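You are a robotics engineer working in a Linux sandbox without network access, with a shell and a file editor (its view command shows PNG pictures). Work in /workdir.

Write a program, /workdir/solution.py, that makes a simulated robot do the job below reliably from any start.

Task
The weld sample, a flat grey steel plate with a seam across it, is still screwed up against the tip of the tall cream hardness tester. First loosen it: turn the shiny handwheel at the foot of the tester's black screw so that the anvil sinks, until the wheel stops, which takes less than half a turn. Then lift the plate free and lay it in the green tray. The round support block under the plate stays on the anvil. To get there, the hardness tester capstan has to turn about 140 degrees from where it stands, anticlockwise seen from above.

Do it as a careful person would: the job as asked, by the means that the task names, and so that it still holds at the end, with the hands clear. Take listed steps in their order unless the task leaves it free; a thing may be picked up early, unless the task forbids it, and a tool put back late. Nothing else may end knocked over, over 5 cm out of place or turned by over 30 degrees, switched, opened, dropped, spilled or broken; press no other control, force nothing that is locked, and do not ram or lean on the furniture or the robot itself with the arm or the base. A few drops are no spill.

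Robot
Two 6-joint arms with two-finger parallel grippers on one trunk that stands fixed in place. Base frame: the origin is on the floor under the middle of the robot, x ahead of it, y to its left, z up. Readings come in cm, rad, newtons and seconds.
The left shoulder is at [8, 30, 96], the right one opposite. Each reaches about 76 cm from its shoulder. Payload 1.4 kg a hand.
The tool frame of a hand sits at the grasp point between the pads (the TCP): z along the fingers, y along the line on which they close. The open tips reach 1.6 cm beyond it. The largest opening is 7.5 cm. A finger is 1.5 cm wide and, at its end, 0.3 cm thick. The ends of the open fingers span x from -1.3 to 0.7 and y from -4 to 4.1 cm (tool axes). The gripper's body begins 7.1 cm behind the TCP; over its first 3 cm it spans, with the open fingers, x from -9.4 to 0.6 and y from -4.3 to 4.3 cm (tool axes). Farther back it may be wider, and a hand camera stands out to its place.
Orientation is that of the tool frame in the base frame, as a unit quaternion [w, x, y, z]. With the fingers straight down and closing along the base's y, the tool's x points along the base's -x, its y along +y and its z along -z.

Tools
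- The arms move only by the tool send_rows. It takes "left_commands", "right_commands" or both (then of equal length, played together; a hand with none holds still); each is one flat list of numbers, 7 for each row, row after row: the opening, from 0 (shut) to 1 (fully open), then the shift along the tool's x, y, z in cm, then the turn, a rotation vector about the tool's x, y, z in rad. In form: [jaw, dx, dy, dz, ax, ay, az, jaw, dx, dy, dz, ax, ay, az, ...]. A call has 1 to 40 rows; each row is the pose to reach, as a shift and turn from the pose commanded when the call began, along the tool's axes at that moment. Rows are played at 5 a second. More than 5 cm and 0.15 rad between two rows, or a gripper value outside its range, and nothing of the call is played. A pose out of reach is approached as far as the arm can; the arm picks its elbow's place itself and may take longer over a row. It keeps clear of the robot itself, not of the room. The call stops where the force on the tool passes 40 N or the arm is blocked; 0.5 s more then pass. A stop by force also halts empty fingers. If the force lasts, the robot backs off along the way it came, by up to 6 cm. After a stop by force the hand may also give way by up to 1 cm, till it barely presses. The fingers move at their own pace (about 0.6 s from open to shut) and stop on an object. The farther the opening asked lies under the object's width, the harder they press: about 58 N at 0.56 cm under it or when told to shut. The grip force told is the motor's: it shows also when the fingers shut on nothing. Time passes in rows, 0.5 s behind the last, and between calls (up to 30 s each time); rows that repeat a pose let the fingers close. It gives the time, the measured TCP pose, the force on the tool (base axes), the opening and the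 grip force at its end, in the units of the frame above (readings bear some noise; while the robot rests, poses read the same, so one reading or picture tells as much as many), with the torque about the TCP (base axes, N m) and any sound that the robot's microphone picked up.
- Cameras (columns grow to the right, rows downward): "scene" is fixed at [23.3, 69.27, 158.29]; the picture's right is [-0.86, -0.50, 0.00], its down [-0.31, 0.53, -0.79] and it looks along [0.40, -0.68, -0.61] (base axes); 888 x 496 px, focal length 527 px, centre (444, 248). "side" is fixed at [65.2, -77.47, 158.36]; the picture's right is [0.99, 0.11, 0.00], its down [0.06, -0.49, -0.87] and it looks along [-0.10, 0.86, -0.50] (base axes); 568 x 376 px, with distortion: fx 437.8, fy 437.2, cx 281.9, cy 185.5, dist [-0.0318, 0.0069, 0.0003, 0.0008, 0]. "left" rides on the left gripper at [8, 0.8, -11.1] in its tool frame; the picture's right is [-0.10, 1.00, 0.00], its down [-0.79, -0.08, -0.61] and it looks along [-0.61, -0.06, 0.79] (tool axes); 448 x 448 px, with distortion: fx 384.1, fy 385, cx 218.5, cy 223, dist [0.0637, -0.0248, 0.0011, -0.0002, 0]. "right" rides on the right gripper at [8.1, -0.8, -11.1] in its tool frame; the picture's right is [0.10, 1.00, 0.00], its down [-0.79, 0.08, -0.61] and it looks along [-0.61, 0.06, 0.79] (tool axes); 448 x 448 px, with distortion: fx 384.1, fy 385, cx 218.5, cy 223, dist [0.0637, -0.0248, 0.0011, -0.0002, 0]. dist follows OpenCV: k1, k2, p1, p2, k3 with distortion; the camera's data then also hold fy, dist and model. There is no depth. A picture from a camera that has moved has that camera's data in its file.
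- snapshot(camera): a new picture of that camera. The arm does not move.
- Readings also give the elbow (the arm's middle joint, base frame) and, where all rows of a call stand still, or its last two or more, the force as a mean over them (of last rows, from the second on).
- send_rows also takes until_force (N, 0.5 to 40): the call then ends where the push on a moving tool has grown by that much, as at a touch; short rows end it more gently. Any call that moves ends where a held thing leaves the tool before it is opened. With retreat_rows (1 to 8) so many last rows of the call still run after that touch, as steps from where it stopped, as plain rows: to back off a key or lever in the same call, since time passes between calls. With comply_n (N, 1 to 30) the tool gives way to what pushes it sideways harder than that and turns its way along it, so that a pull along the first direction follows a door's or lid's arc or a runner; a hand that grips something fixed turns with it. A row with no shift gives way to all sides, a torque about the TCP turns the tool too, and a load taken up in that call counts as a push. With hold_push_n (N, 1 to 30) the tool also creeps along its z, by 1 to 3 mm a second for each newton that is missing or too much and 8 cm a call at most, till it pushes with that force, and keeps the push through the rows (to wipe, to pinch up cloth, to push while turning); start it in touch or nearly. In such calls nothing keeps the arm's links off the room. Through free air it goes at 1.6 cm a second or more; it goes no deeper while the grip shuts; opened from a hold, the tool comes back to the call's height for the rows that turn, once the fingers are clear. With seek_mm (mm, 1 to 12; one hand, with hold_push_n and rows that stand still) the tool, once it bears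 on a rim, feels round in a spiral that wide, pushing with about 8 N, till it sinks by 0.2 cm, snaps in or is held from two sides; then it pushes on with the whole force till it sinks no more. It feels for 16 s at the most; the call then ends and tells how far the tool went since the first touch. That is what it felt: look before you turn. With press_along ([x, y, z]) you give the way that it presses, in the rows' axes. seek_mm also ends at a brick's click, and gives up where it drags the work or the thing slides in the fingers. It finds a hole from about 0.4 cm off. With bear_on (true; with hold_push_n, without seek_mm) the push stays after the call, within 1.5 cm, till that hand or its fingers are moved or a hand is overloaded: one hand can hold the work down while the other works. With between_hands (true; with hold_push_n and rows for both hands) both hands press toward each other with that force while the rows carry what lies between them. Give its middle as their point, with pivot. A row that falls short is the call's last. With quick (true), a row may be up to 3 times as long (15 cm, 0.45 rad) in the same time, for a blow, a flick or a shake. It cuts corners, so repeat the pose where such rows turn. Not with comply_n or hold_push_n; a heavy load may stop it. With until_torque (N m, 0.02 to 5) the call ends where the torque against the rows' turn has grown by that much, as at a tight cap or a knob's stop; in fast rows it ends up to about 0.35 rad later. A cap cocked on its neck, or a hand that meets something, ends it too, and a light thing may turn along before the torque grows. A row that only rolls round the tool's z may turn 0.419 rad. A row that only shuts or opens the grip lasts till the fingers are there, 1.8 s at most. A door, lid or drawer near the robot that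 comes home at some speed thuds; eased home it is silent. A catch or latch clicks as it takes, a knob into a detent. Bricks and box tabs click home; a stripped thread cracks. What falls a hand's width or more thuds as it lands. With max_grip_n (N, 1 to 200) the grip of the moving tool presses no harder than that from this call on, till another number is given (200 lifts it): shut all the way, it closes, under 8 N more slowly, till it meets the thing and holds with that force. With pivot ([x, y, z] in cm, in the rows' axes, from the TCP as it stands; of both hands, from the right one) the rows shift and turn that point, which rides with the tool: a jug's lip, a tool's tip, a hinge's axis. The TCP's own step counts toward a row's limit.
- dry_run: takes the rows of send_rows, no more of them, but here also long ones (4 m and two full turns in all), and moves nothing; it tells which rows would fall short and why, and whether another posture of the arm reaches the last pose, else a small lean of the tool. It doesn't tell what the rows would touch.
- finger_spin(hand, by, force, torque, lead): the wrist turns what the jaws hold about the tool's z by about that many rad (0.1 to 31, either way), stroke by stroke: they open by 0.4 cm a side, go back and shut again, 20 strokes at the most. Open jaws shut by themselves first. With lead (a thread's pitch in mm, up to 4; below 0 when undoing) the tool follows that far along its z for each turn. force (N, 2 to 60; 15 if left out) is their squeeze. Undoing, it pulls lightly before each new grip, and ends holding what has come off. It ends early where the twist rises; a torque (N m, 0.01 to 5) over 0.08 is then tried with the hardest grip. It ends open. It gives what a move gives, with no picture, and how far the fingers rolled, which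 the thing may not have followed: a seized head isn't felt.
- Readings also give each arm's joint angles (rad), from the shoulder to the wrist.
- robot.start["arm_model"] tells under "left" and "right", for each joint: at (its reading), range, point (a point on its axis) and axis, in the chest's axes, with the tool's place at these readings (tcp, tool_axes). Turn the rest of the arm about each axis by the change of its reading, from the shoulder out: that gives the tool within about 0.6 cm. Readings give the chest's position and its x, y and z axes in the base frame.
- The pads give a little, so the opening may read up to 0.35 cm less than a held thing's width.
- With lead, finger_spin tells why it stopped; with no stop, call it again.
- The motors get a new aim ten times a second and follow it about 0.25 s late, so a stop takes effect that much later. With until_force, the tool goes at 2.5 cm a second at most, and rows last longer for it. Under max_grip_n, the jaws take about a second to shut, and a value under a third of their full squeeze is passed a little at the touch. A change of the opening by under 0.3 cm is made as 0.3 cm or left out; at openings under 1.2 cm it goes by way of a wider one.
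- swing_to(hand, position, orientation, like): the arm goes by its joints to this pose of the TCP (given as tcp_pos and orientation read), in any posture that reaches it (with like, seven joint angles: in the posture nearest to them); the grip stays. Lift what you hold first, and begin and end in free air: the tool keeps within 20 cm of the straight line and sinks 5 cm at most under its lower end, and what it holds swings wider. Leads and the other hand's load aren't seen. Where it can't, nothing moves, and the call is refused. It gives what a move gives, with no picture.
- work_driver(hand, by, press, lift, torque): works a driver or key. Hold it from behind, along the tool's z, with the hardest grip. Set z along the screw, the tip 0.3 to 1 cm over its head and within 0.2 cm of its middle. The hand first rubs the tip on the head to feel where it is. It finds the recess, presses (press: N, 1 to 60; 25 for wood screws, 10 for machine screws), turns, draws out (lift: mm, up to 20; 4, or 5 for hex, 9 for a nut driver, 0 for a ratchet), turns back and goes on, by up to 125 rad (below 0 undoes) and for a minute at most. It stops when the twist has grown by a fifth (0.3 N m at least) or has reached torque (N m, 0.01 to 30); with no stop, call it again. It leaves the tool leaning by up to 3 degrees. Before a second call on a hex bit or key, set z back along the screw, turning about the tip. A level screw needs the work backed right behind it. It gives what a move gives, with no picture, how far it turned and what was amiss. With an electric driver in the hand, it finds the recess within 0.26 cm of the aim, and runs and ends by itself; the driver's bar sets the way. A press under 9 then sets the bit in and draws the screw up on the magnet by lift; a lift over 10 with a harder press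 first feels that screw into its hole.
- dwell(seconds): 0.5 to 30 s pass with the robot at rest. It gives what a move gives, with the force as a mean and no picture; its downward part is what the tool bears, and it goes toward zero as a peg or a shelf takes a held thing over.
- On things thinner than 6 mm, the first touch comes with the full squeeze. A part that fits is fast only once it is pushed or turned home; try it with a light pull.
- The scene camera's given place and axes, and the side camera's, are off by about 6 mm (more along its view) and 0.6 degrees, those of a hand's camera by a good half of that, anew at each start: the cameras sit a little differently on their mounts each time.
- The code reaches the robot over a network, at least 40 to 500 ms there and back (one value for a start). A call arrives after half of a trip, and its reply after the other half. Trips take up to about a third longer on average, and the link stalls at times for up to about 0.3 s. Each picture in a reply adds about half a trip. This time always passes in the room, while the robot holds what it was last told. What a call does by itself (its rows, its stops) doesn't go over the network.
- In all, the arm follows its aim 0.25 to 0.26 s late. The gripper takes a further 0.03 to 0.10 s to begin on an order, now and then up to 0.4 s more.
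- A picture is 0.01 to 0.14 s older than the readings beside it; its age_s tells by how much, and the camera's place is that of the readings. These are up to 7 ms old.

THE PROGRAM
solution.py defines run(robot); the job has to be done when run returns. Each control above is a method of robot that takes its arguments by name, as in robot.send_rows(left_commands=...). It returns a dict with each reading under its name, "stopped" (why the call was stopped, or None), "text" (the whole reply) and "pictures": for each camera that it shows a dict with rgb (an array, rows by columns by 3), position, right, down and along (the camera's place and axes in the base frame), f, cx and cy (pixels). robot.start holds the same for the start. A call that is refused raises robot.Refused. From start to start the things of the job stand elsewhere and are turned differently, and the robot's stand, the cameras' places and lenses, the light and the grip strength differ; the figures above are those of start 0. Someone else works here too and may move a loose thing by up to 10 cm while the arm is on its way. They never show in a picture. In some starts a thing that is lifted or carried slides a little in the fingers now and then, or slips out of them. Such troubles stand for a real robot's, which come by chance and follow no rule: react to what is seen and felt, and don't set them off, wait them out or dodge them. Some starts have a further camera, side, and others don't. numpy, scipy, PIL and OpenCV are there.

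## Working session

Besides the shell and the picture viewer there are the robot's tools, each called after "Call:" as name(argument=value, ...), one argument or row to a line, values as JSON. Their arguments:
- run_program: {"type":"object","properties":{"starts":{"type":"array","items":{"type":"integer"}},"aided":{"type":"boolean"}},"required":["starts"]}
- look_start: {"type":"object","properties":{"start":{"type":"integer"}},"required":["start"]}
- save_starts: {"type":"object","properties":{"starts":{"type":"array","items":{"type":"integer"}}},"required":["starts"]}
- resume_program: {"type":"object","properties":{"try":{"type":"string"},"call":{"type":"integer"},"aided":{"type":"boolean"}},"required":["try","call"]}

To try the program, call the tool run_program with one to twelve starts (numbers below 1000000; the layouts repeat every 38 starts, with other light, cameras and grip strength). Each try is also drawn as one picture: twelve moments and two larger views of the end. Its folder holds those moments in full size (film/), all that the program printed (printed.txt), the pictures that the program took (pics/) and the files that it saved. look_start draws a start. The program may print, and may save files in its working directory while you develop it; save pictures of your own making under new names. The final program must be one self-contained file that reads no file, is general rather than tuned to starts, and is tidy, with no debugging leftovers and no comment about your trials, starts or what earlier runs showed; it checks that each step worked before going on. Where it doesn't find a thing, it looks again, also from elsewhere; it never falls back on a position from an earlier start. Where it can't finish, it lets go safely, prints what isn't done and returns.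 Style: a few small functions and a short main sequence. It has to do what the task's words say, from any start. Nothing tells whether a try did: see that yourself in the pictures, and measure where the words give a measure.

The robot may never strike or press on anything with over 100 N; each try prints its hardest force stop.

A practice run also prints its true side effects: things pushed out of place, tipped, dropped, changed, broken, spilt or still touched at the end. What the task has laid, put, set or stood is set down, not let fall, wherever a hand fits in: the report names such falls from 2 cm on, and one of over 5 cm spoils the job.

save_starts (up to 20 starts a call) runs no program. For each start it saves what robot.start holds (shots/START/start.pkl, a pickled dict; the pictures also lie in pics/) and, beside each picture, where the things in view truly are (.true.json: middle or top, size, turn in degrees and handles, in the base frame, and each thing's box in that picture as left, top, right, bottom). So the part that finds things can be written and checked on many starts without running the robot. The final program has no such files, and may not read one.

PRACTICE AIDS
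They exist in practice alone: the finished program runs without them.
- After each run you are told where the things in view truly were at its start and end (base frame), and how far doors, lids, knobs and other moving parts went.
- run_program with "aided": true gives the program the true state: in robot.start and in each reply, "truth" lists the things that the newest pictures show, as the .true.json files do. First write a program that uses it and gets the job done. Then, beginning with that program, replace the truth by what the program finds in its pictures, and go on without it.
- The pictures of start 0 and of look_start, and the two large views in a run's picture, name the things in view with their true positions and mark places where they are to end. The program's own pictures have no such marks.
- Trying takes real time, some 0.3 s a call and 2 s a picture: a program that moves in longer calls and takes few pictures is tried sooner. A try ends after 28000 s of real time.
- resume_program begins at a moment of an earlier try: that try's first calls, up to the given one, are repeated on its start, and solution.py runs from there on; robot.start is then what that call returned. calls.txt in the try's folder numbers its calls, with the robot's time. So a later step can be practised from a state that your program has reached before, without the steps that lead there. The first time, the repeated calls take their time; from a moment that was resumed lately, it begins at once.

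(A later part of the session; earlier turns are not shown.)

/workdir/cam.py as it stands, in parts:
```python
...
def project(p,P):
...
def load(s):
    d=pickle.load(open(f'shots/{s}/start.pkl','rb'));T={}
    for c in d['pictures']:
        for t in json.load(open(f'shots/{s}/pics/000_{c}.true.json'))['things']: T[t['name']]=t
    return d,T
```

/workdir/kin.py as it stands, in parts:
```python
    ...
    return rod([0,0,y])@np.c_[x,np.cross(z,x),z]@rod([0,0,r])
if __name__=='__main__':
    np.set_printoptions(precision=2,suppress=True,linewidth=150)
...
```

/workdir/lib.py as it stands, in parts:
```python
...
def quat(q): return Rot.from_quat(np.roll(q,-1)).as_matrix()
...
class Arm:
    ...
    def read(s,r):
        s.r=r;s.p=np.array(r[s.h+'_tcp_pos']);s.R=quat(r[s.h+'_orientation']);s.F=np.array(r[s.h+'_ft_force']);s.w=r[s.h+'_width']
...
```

```bash
cd /workdir; ls runs/002_start11 runs/002_start11/pics | head -60; head -40 runs/002_start11/printed.txt | cut -c1-250; cat > mont.py <<'E'
import sys,glob,cv2,numpy as np
def mont(files,out,cols=4,h=448):
    ims=[]
    for f in files:
        im=cv2.imread(f) if isinstance(f,str) else f
        im=cv2.resize(im,(int(im.shape[1]*h/im.shape[0]),h),interpolation=cv2.INTER_AREA if h<im.shape[0] else cv2.INTER_CUBIC)
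        if isinstance(f,str): cv2.putText(im,f.split('/')[-1][:-4],(4,16),0,.5,(0,255,255),1)
        ims.append(im)
    w=max(i.shape[1] for i in ims);ims=[np.pad(i,((0,0),(0,w-i.shape[1]),(0,0))) for i in ims]
    while len(ims)%cols: ims.append(ims[0]*0)
    cv2.imwrite(out,np.vstack([np.hstack(ims[i:i+cols]) for i in range(0,len(ims),cols)]))
if __name__=='__main__':
    mont(sys.argv[4:],sys.argv[1],int(sys.argv[2]),int(sys.argv[3]))
E
python3 mont.py v/a.png 4 448 runs/002_start11/pics/*left.png
```

```text
runs/002_start11:
calls.txt
film
film.png
log.pkl
pics
printed.txt
solution.py

runs/002_start11/pics:
000_left.json
000_left.png
000_right.json
000_right.png
000_scene.json
000_scene.png
000_side.json
000_side.png
005_left.json
005_left.png
008_left.json
008_left.png
012_left.json
012_left.png
015_left.json
015_left.png
018_left.json
018_left.png
019_side.json
019_side.png
021_scene.json
021_scene.png
024_left.json
024_left.png
025_side.json
025_side.png
026_scene.json
026_scene.png
029_left.json
029_left.png
033_left.json
033_left.png
036_left.json
036_left.png
037_side.json
037_side.png
038_scene.json
038_scene.png
041_left.json
041_left.png
042_side.json
042_side.png
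043_scene.json
043_scene.png
046_left.json
046_left.png
t=2.0 left p [ 39.97  27.98 103.42] err [-0.03 -0.02 -0.58] [-0.25  0.77  0.07] F [-0.8  1.7 -2.9] M [-0.05, -0.07, -0.07] w 7.49 0.1  []
clock: 2.0
left_tcp_pos: [39.97, 27.98, 103.42]
left_orientation: [0.167, -0.001, 0.986, -0.002]
left_ft_force: [-0.8, 1.7, -2.9]
left_moment: [-0.05, -0.07, -0.07]
left_width: 7.49
left_gripper_force: 0.1
left_joint angles: [0.059, 0.138, 0.0, 1.456, 1.213, 1.585, 0.058]
left_elbow: [11.61, 29.71, 122.1]
right_tcp_pos: [39.73, -29.96, 88.45]
right_orientation: [0.002, -0.005, 1.0, -0.004]
right_ft_force: [0.3, 0.1, -0.6]
right_moment: [-0.02, 0.0, 0.02]
right_width: 7.49
right_gripper_force: 0.1
right_joint angles: [0.005, 0.466, 0.0, 1.63, 1.042, 1.578, -0.005]
right_elbow: [19.92, -29.9, 119.6]
left joints allow a turn about the tool's z of: [2.094, -2.094]
chest position: [0.0, 0.0, 96.0]
chest axes: [[1.0, 0.0, 0.0], [0.0, 1.0, 0.0], [0.0, 0.0, 1.0]]
dict_keys(['stopped', 'text', 'clock', 'left_tcp_pos', 'left_orientation', 'left_ft_force', 'left_moment', 'left_width', 'left_gripper_force', 'left_joint angles', 'left_elbow', 'right_tcp_pos', 'right_orientation', 'right_ft_force', 'right_moment', 
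t=4.7 left p [ 47.09   5.   102.89] err [-0.11  0.    0.89] [-0.44 -0.96 -0.12] F [-6.1  6.6 -4.5] M [-0.08, -0.05, -0.12] w 7.49 0.0  []
t=5.5 left p [ 47.22   5.11 102.23] err [0.02 0.11 0.23] [ 0.11 -0.27  0.03] F [ 0.5 -2.1  1.9] M [-0.02, 0.02, -0.01] w 7.49 0.1  []
[0.599, 0.609, 0.0, 0.885, 1.197, 1.861, 0.531]
t=7.2 left p [ 50.35   4.87 109.69] err [ 0.15 -0.13 -1.31] [1.24 1.59 0.33] F [ 7.3 -5.7  4.7] M [-0.01, 0.1, -0.01] w 7.49 0.1  []
t=8.1 left p [ 50.26   5.04 111.29] err [0.06 0.04 0.29] [-0.2  -0.57  0.16] F [-1.8  1.  -1.7] M [-0.02, -0.03, 0.0] w 7.49 0.1  []
[0.63, 0.499, 0.0, 0.846, 1.021, 2.042, 0.438]
t=9.8 left p [ 50.24   4.96 119.03] err [ 0.04 -0.04  0.03] [-0.29  0.27 -0.37] F [ 6.1 -4.9  5.6] M [0.05, 0.14, -0.09] w 7.49 0.0  []
t=10.6 left p [ 50.25   5.05 118.9 ] err [ 0.05  0.05 -0.1 ] [-0.02 -0.21 -0.16] F [-1.   2.  -3.2] M [0.03, -0.01, -0.12] w 7.49 0.1  []
[0.705, 0.211, 0.0, 1.276, 0.417, 2.244, 0.213]
t=12.3 left p [ 55.61   4.98 120.44] err [-0.59 -0.02  1.24] [-0.57 -0.97  0.08] F [ 3.6 -3.8  3.6] M [0.01, 0.11, -0.02] w 7.49 0.1  []
t=13.2 left p [ 56.15   5.03 119.22] err [-0.05  0.03  0.02] [ 0.08 -0.32  0.08] F [ 0.9 -0.5  2.7] M [0.05, 0.08, 0.04] w 7.49 0.0  []
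[0.642, 0.279, 0.0, 1.447, -0.162, 2.215, -0.005]
t=14.6 left p [ 62.16   4.91 118.73] err [-0.04 -0.09 -0.47] [-0.08  0.7   0.08] F [-8.2  5.1 -4.9] M [-0.02, 0.01, 0.03] w 7.49 0.0  []
t=15.5 left p [ 62.26   4.99 119.16] err [ 0.06 -0.01 -0.04] [ 0.09 -0.27 -0.24] F [-5.3  2.1 -2.1] M [-0.04, 0.04, 0.04] w 7.49 0.0  []
[0.565, 0.473, 0.0, 1.267, -0.276, 2.129, -0.058]
t=19.8 left p [ 58.92   5.07 118.27] err [ 0.72  0.07 -0.93] [0.92 1.15 0.  ] F [ 7.9 -6.   1.8] M [0.07, 0.09, 0.0] w 7.49 0.0  []
t=20.7 left p [ 58.24   4.88 119.39] err [ 0.04 -0.12  0.19] [-0.23 -0.34 -0.11] F [ 5.4 -3.3  1.7] M [0.02, 0.07, -0.07] w 7.49 0.1  []
[0.691, 0.454, 0.0, 1.375, -0.265, 2.26, -1.573]
```

View /workdir/v/a.png

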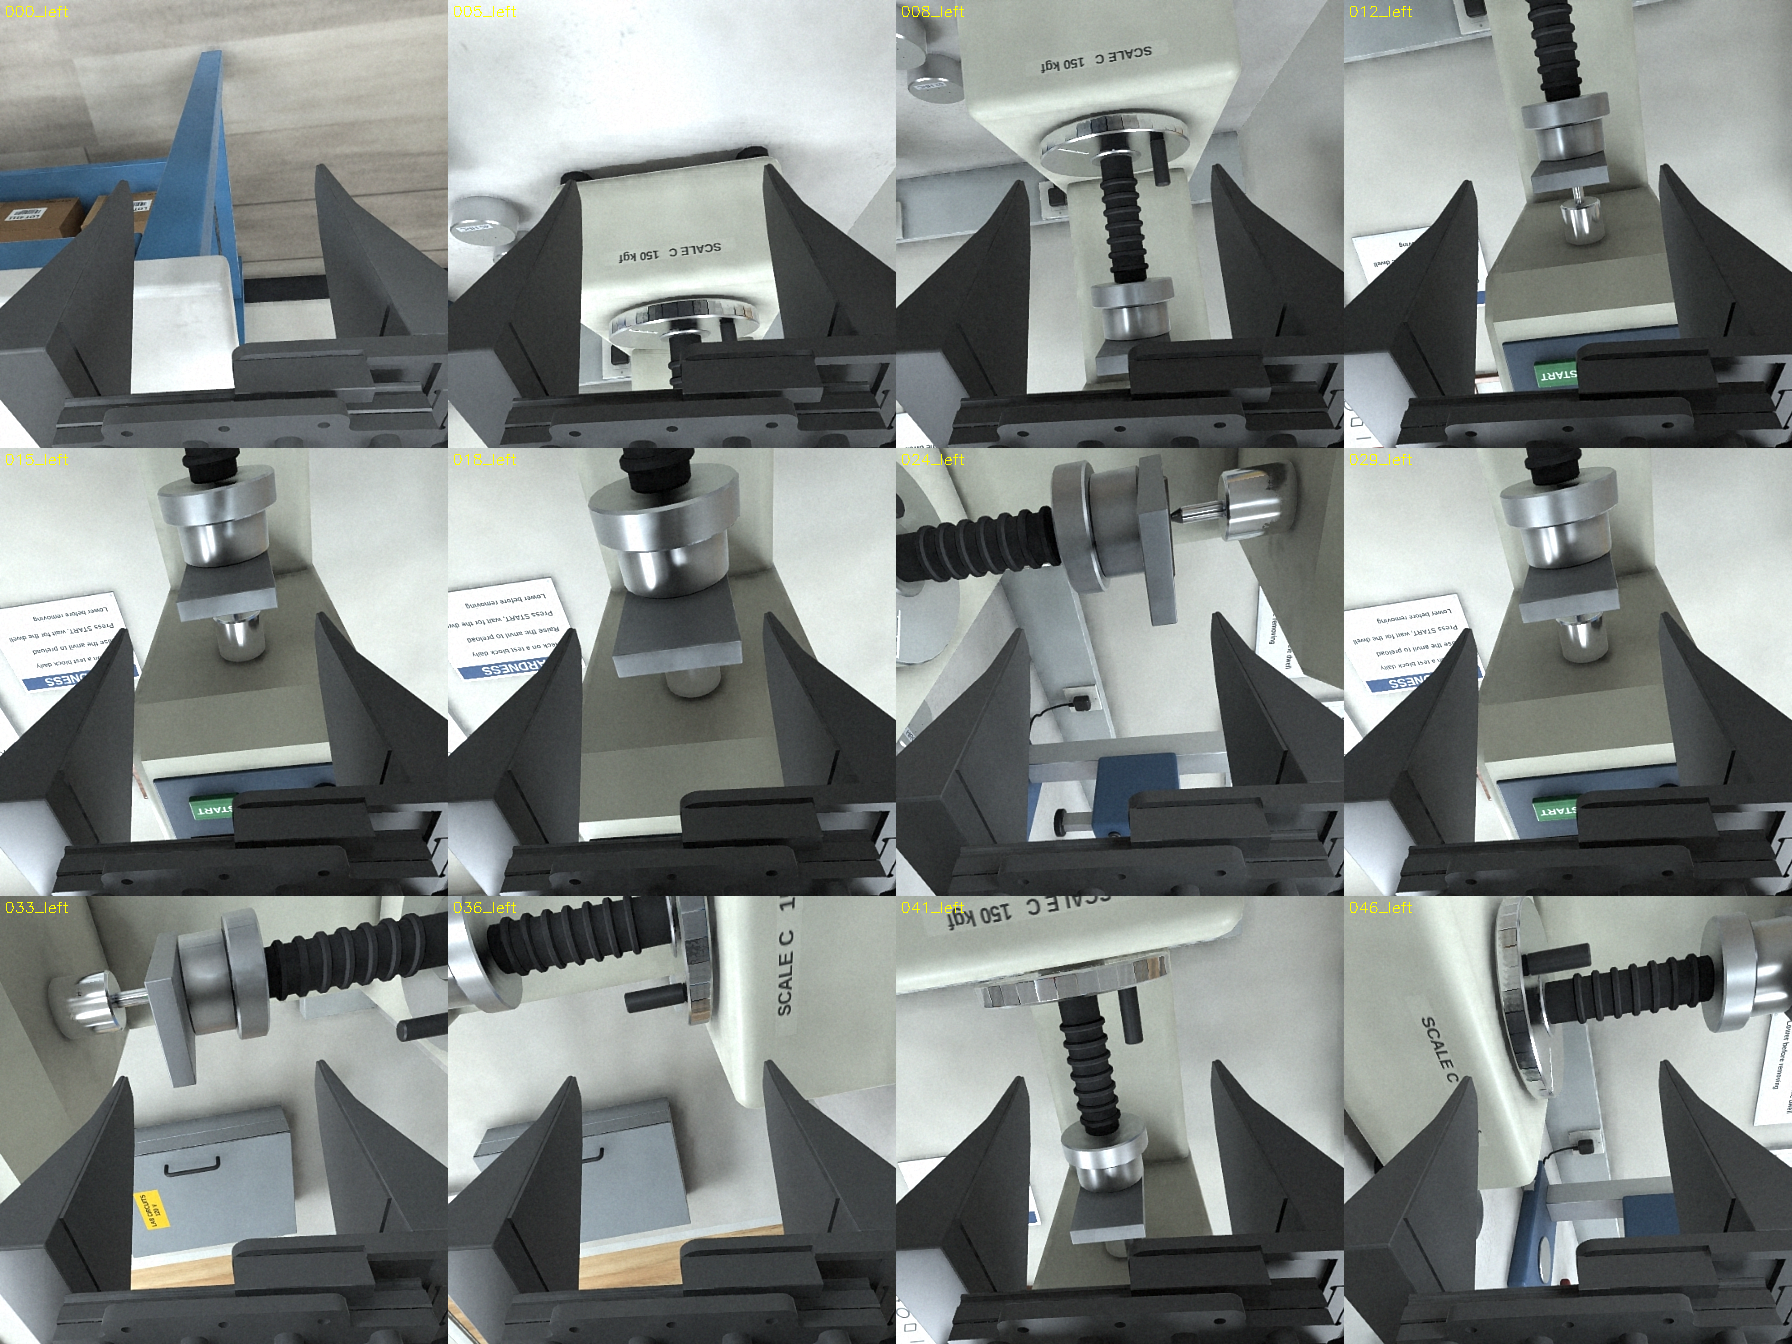

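```bash
cd /workdir; python3 -c "
from mont import *
d='runs/002_start11/pics/'
ims=[cv2.imread(d+n+'_scene.png')[60:400,330:730] for n in ['021','026','038','043']]
mont(ims,'v/a.png',2,680)"
```

```text
(no output)
```

View /workdir/v/a.png

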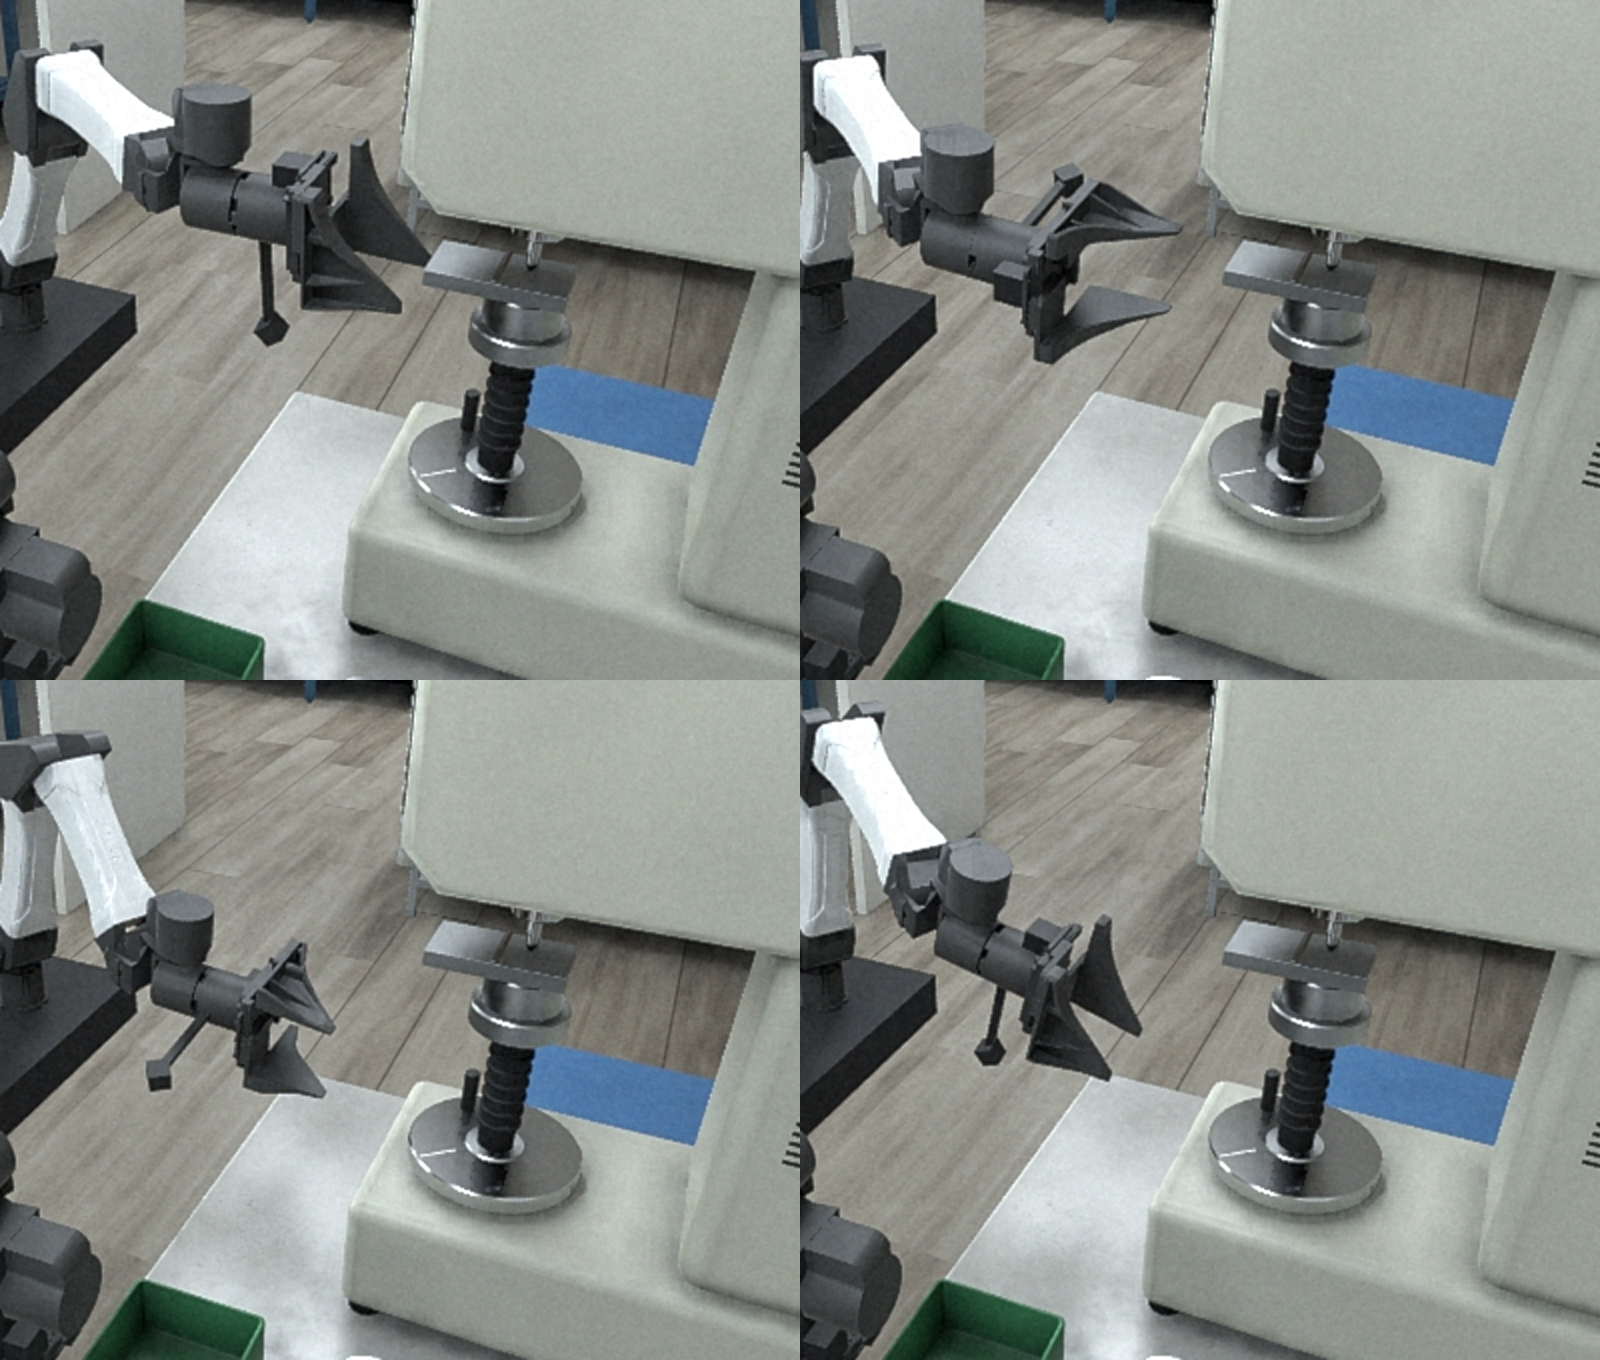

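```bash
cd /workdir; python3 -c "
from mont import *
d='runs/002_start11/pics/'
ims=[]
for n in ['008','041']:
    im=cv2.resize(cv2.imread(d+n+'_left.png'),None,fx=2,fy=2,interpolation=cv2.INTER_CUBIC);ims.append(im)
import pickle,cam
L=pickle.load(open('runs/002_start11/log.pkl','rb'))
L=[r for t,c,r in L if c=='left']
a=np.linspace(0,2*np.pi,60)
for im,r in zip(ims,[L[1],L[9]]):
    p=r['pictures']['left']
    for rad,z in [(7,99.6),(7,101),(4,113.4),(4,115.4),(3.2,118.4)]:
        uv=cam.project(p,np.c_[74.2+rad*np.cos(a),5+rad*np.sin(a),z+0*a])
        cv2.polylines(im,[(uv*2+.5).astype(np.int32)],False,(0,0,255))
cv2.imwrite('v/a.png',np.hstack(ims))
"
```

```text
(no output)
```

View /workdir/v/a.png

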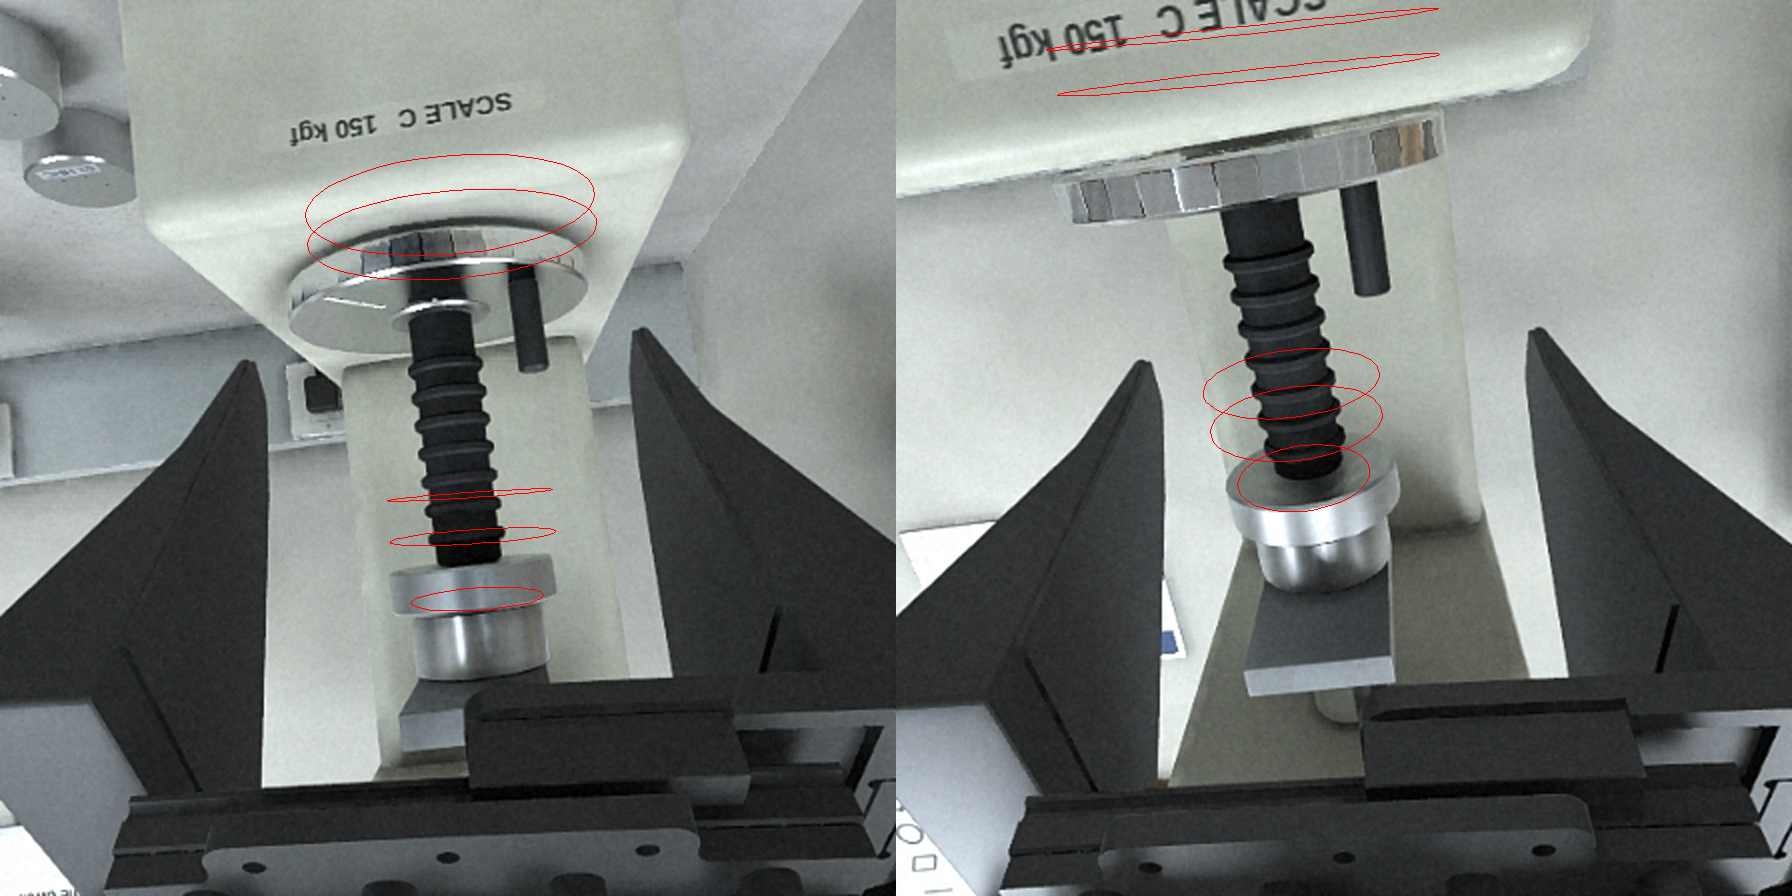

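```bash
cd /workdir; cat > vis.py <<'E'
import numpy as np, cv2
from scipy.spatial.transform import Rotation as Rot
def rod(v): return Rot.from_rotvec(v).as_matrix()
def rv(R): return Rot.from_matrix(R).as_rotvec()
def pose(p=(0,0,0),R=np.eye(3)):
    T=np.eye(4);T[:3,:3]=R;T[:3,3]=p;return T
def at(T,P): return np.asarray(P,float)@T[:3,:3].T+T[:3,3]
inv=np.linalg.inv
def segment(a,b,step=.4):
    a,b=np.array(a,float),np.array(b,float);L=np.linalg.norm(b-a);n=max(2,int(L/step))
    return np.c_[a+np.outer((np.arange(n)+.5)/n,b-a),np.tile((b-a)/L,(n,1))]
class Box:
    def __init__(s,lo,hi,dark=0): s.lo=np.array(lo,float);s.hi=np.array(hi,float)
    def edges(s,eye):
        out=[]
        for k in range(3):
            i,j=(k+1)%3,(k+2)%3
            for u in (s.lo,s.hi):
                for v in (s.lo,s.hi):
                    a,b=s.lo.copy(),s.hi.copy();a[i]=b[i]=u[i];a[j]=b[j]=v[j];out.append(segment(a,b))
        return np.vstack(out)
    def hides(s,P,eye):
        d=P-eye+1e-9;a=(s.lo+.03-eye)/d;b=(s.hi-.03-eye)/d
        return np.maximum(np.minimum(a,b).max(1),0)<np.minimum(np.maximum(a,b).min(1),1)
class Cyl:
    def __init__(s,r,z0,z1,c=(0,0),rims=True): s.r,s.z0,s.z1,s.c,s.rims=r,z0,z1,np.array(c,float),rims
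    def edges(s,eye):
        e=eye[:2]-s.c;a0=np.arctan2(e[1],e[0]);da=np.arccos(min(1,s.r/np.linalg.norm(e)));out=[]
        for a in (a0-da,a0+da):
            q=s.c+s.r*np.array([np.cos(a),np.sin(a)]);out.append(segment([*q,s.z0],[*q,s.z1],.3))
        a=np.linspace(0,2*np.pi,int(14*s.r),endpoint=False)
        for z in (s.z0,s.z1) if s.rims else ():
            out.append(np.c_[s.c+s.r*np.c_[np.cos(a),np.sin(a)],z+0*a,-np.sin(a),np.cos(a),0*a])
        return np.vstack(out)
    def hides(s,P,eye):
        d=P-eye+1e-9;e=eye[:2]-s.c;A=(d[:,:2]**2).sum(1);B=d[:,:2]@e;D=B*B-A*(e@e-(s.r-.03)**2);q=np.sqrt(np.maximum(D,0))
        a=(s.z0+.03-eye[2])/d[:,2];b=(s.z1-.03-eye[2])/d[:,2]
        return np.maximum(np.maximum((-B-q)/A,np.minimum(a,b)),0)<np.minimum(np.minimum((-B+q)/A,np.maximum(a,b)),1)
class View:
    def __init__(s,pic,hand=False):
        s.rgb=np.ascontiguousarray(pic['rgb']);s.h,s.w=s.rgb.shape[:2]
        s.T=pose(pic['position'],Rot.from_matrix(np.c_[pic['right'],pic['down'],pic['along']]).as_matrix())
        s.f=np.array([pic['f'],pic.get('fy',pic['f'])]);s.c=np.array([pic['cx'],pic['cy']])-.5;s.dist=np.array(pic.get('dist',np.zeros(5)),float)
        g=cv2.GaussianBlur(np.sqrt(s.rgb.astype(np.float32)),(0,0),.9)
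        s.gx=cv2.Sobel(g,-1,1,0)/8;s.gy=cv2.Sobel(g,-1,0,1)/8
        s.free=np.ones((s.h,s.w),np.uint8)
        if hand:
            poly=np.array([(0,295),(95,205),(118,170),(140,178),(142,385),(226,380),(226,335),(325,330),(308,165),(325,155),(360,195),(448,265),(448,448),(0,448)])
            cv2.fillPoly(s.free,[poly],0)
    def px(s,P):
        C=(P-s.T[:3,3])@s.T[:3,:3];n=C[...,:2]/np.maximum(C[...,2:],1e-3);r2=np.minimum((n*n).sum(-1,keepdims=True),2)
        return n*(1+s.dist[0]*r2+s.dist[1]*r2*r2)*s.f+s.c
    def sees(s,uv):
        u,v=np.round(np.clip(uv,-1,1e4)).astype(int).T
        return (u>1)&(v>1)&(u<s.w-2)&(v<s.h-2)&(s.free[np.clip(v,0,s.h-1),np.clip(u,0,s.w-1)]>0)
def outline(view,parts,T,blockers=()):
    eye=at(inv(T),view.T[:3,3]);E=np.vstack([p.edges(eye) for p in parts])
    for p in [*parts,*blockers]: E=E[~p.hides(E[:,:3],eye)]
    uv=view.px(at(T,E[:,:3]));t=view.px(at(T,E[:,:3]+.01*E[:,3:]))-uv
    n=np.c_[-t[:,1],t[:,0]]/(np.linalg.norm(t,axis=1,keepdims=True)+1e-9)
    return E[:,:3],uv,n
def strength(view,uv,n):
    m=uv.astype(np.float32);gx,gy=(cv2.remap(g,m,None,cv2.INTER_LINEAR) for g in (view.gx,view.gy))
    a=np.linalg.norm(gx*n[:,None,:1]+gy*n[:,None,1:],axis=-1);b=np.linalg.norm(gy*n[:,None,:1]-gx*n[:,None,1:],axis=-1)
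    return np.maximum(a-b,0)
def maps(view,bins=12):
    if not hasattr(view,'maps'):
        view.maps=[]
        for a in np.arange(bins)*np.pi/bins:
            c,s=np.cos(a),np.sin(a)
            e=np.linalg.norm(c*view.gx+s*view.gy,axis=-1)-2*np.linalg.norm(c*view.gy-s*view.gx,axis=-1)
            e=np.clip(e/.35,0,1).astype(np.float32)*view.free
            e=cv2.GaussianBlur(cv2.dilate(e,np.ones((3,3),np.uint8)),(0,0),1.5)
            view.maps.append(e-cv2.blur(e,(25,25)))
    return view.maps
def shifted(view,uv,n,R):
    M=maps(view);b=np.round(np.arctan2(n[:,1],n[:,0])/np.pi*len(M)).astype(int)%len(M)
    if not hasattr(view,'pad') or view.pad[0]!=R: view.pad=(R,[np.pad(m,2*R) for m in M])
    S=np.zeros((2*R+1,2*R+1),np.float32)
    for (u,v),k in zip(np.round(uv).astype(int)+R,b):
        if 0<=u<view.w+2*R and 0<=v<view.h+2*R: S+=view.pad[1][k][v:v+2*R+1,u:u+2*R+1]
    return S
def coarse(view,parts,T,centre,R=80,blockers=(),spins=(-6,-3,0,3,6),scales=(.9,.95,1,1.05,1.1),keep=3):
    C=view.T;eye=C[:3,3];c=at(T,centre);found=[]
    for sp in spins:
        for sc in scales:
            ray=(c-eye)/np.linalg.norm(c-eye);Q=rod(ray*np.radians(sp))
            T1=pose(eye+(c-eye)*sc-Q@c,Q)@T
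            P,uv,n=outline(view,parts,T1,blockers);S=shifted(view,uv,n,R)
            v,u=np.unravel_index(S.argmax(),S.shape)
            m=uv[view.sees(uv+[u-R,v-R])].mean(0) if S.max()>0 else view.c
            a,b=(C[:3,:3]@np.r_[(x-view.c)/view.f,1] for x in (m,m+[u-R,v-R]))
            Q=Rot.align_vectors([b],[a])[0].as_matrix()
            found.append((S.max(),pose(eye-Q@eye,Q)@T1))
    return [T for _,T in sorted(found,key=lambda f:-f[0])[:keep]]
def nudge(T,c,x): 
    Q=rod(x[3:]);return pose(c+x[:3]-Q@c,Q)@T
def refine(view,parts,T,prior,centre,sig,blockers=(),reach=(10,8,6,4,3,3,2,2)):
    for W in reach:
        P,uv,n=outline(view,parts,T,blockers);ok=view.sees(uv);P,uv,n=P[ok],uv[ok],n[ok]
        if len(P)<10: return T,0,0
        o=np.arange(-W,W+.01,.5);line=uv[:,None]+o[:,None]*n[:,None]
        e=strength(view,line,n)*view.sees(line.reshape(-1,2)).reshape(len(P),-1)
        peak=np.zeros_like(e);peak[:,1:-1]=e[:,1:-1]*((e[:,1:-1]>=e[:,2:])&(e[:,1:-1]>e[:,:-2]))
        k=(np.minimum(peak,.6)*np.exp(-(o/W)**2)).argmax(1);i=np.arange(len(P));w0=np.clip(peak[i,k]/.25,0,1)**2
        k=np.clip(k,1,len(o)-2);a,b,c_=e[i,k-1],e[i,k],e[i,k+1]
        d=o[k]+np.clip(.25*(a-c_)/np.minimum(a-2*b+c_,-1e-6),-.5,.5)
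        c=at(T,centre)
        J=np.stack([((view.px(at(nudge(T,c,x),P))-uv)*n).sum(1)/1e-4 for x in np.eye(6)*1e-4],1)
        x0=np.r_[at(prior,centre)-c,rv(prior[:3,:3]@T[:3,:3].T)];x=np.zeros(6);L=np.diag(1/np.array(sig)**2)
        for _ in range(4):
            w=w0/(1+((d-J@x)/(.25*W))**2)**2*.3
            x=np.linalg.solve(J.T@(J*w[:,None])+L,J.T@(w*d)+L@x0)
        T=nudge(T,c,x)
    good=(w0*(np.abs(d-J@x)<1)).sum()
    return T,good,good/len(P)
def draw(view,parts,T,blockers=(),k=2):
    im=cv2.resize(view.rgb[...,::-1],None,fx=k,fy=k,interpolation=cv2.INTER_CUBIC)
    P,uv,n=outline(view,parts,T,blockers)
    for q in uv[view.sees(uv)]: cv2.circle(im,tuple(np.round(q*k+(k-1)/2).astype(int)),1,(0,0,255),-1)
    return im
E
cat > t1.py <<'E'
from vis import *
import pickle,mont,time
from lib import quat
np.set_printoptions(precision=2,suppress=True,linewidth=170)
def tester(D):
    return [Cyl(D['wr'],D['w0'],D['w1']),Cyl(D['sr'],D['w1']+.6,D['a0'],rims=False),Cyl(D['ar'],D['a0'],115.4),Cyl(D['br'],115.4,118.4),Box((-7.7,-3,118.4),(3.3,3,120)),
      Cyl(D['pr'],D['w1'],D['p1'],D['pR']*np.array([np.cos(2.262),np.sin(2.262)])),Cyl(D['hr'],D['h0'],128)]
D=dict(wr=7,w0=99.6,w1=101,sr=1.6,a0=113.4,ar=4,br=3.2,pr=.7,p1=105.8,pR=5.4,hr=2,h0=124)
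BL=[Box((-9,-12,86),(30,12,98.8)),Box((-8,-9,128),(30,9,160))]
if __name__=='__main__':
    L=[r for t,c,r in pickle.load(open('runs/002_start11/log.pkl','rb')) if c=='left'][1:]
    ims=[];res=[]
    for r in L:
        t=time.time()
        v=View(r['pictures']['left'],True);T0=pose((74.2,5,0));parts=tester(D);c=(0,0,112)
        best=max((refine(v,parts,T,T0,c,[3,3,3,.08,.08,.08],BL) for T in coarse(v,parts,T0,c,blockers=BL)),key=lambda b:b[1])
        T=best[0];tl=pose(r['left_tcp_pos'],quat(r['left_orientation']));tr=T0@inv(T)@tl
        print('%.0f %.2f'%best[1:],'true tcp-read',tr[:3,3]-tl[:3,3],np.degrees(rv(tr[:3,:3]@tl[:3,:3].T)),'%.1fs'%(time.time()-t))
        ims.append(draw(v,parts,T,BL));res.append((v,T))
    mont.mont(ims[:1]+ims[3:6]+ims[-3:-1],'v/a.png',3,640);pickle.dump(res,open('fit1.pkl','wb'))
E
python3 t1.py
```

```text
Traceback (most recent call last):
  File "/workdir/t1.py", line 17, in <module>
    T=best[0];tl=pose(r['left_tcp_pos'],quat(r['left_orientation']));tr=T0@inv(T)@tl
                      ~^^^^^^^^^^^^^^^^
KeyError: 'left_tcp_pos'
```

View /workdir/v/a.png

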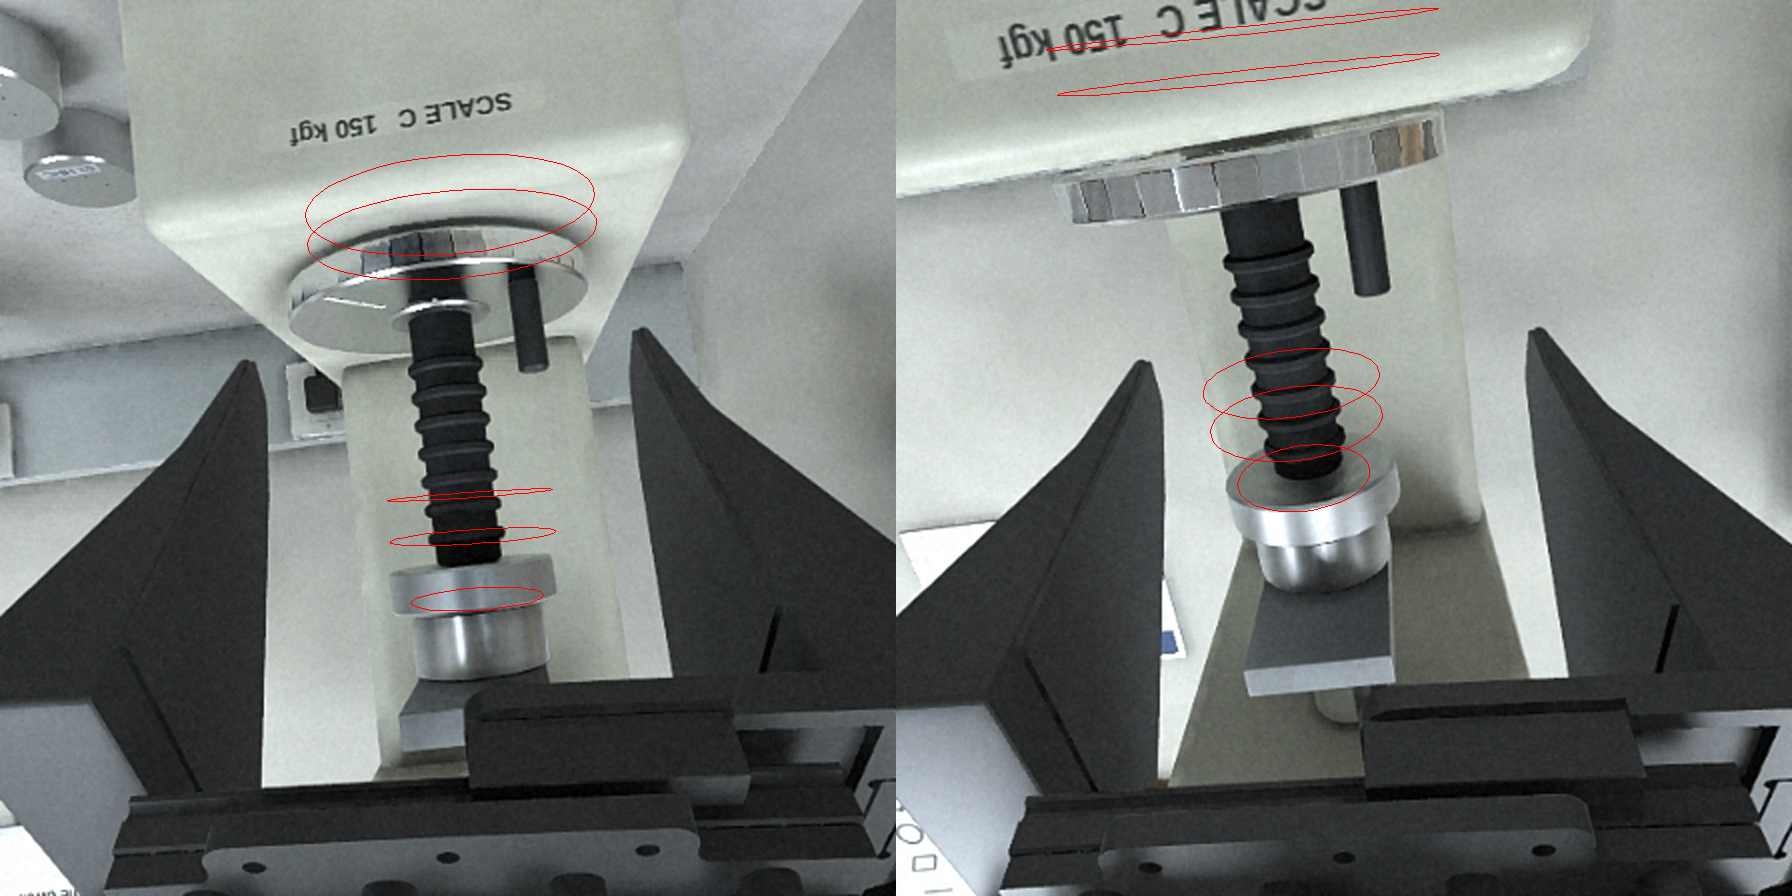

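```bash
cd /workdir; python3 - <<'E'
s=open('t1.py').read()
s=s.replace("tl=pose(r['left_tcp_pos'],quat(r['left_orientation']))","tl=v.T@inv(CAM)")
s=s.replace("if __name__","""import cam
_d,_=cam.load(0);CAM=inv(pose(_d['left_tcp_pos'],quat(_d['left_orientation'])))@View(_d['pictures']['left']).T
if __name__""")
open('t1.py','w').write(s)
E
python3 t1.py; python3 -c "
import pickle
r=pickle.load(open('runs/002_start11/log.pkl','rb'))[0][2];print(r.keys(),r['text'])"
```

```text
225 0.54 true tcp-read [-1.18  0.52 -1.33] [ 3.13  4.67 -0.14] 0.5s
203 0.63 true tcp-read [-1.07  0.78 -2.68] [ 4.64  2.83 -1.4 ] 0.4s
156 0.58 true tcp-read [-0.11 -0.   -2.58] [ 4.41  3.91 -0.73] 0.4s
132 0.57 true tcp-read [ 0.45  0.01 -2.71] [ 4.33  4.43 -0.95] 0.4s
183 0.43 true tcp-read [ 0.64  0.7  -2.12] [ 4.5   3.42 -1.53] 0.4s
138 0.52 true tcp-read [ 0.51  0.04 -2.57] [ 4.65  4.12 -1.  ] 0.4s
212 0.46 true tcp-read [ 0.77 -0.4  -1.84] [ 2.98  7.59 -1.4 ] 0.4s
130 0.52 true tcp-read [ 0.83 -0.53 -2.  ] [ 3.34  5.79 -0.29] 0.4s
301 0.62 true tcp-read [-0.08  0.49 -2.11] [ 4.1   4.95 -0.55] 0.4s
190 0.50 true tcp-read [ 1.22  0.55 -1.71] [ 5.01  4.33 -1.04] 0.5s
dict_keys(['stopped', 'text', 'taken', 'truth', 'pictures']) taken
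```

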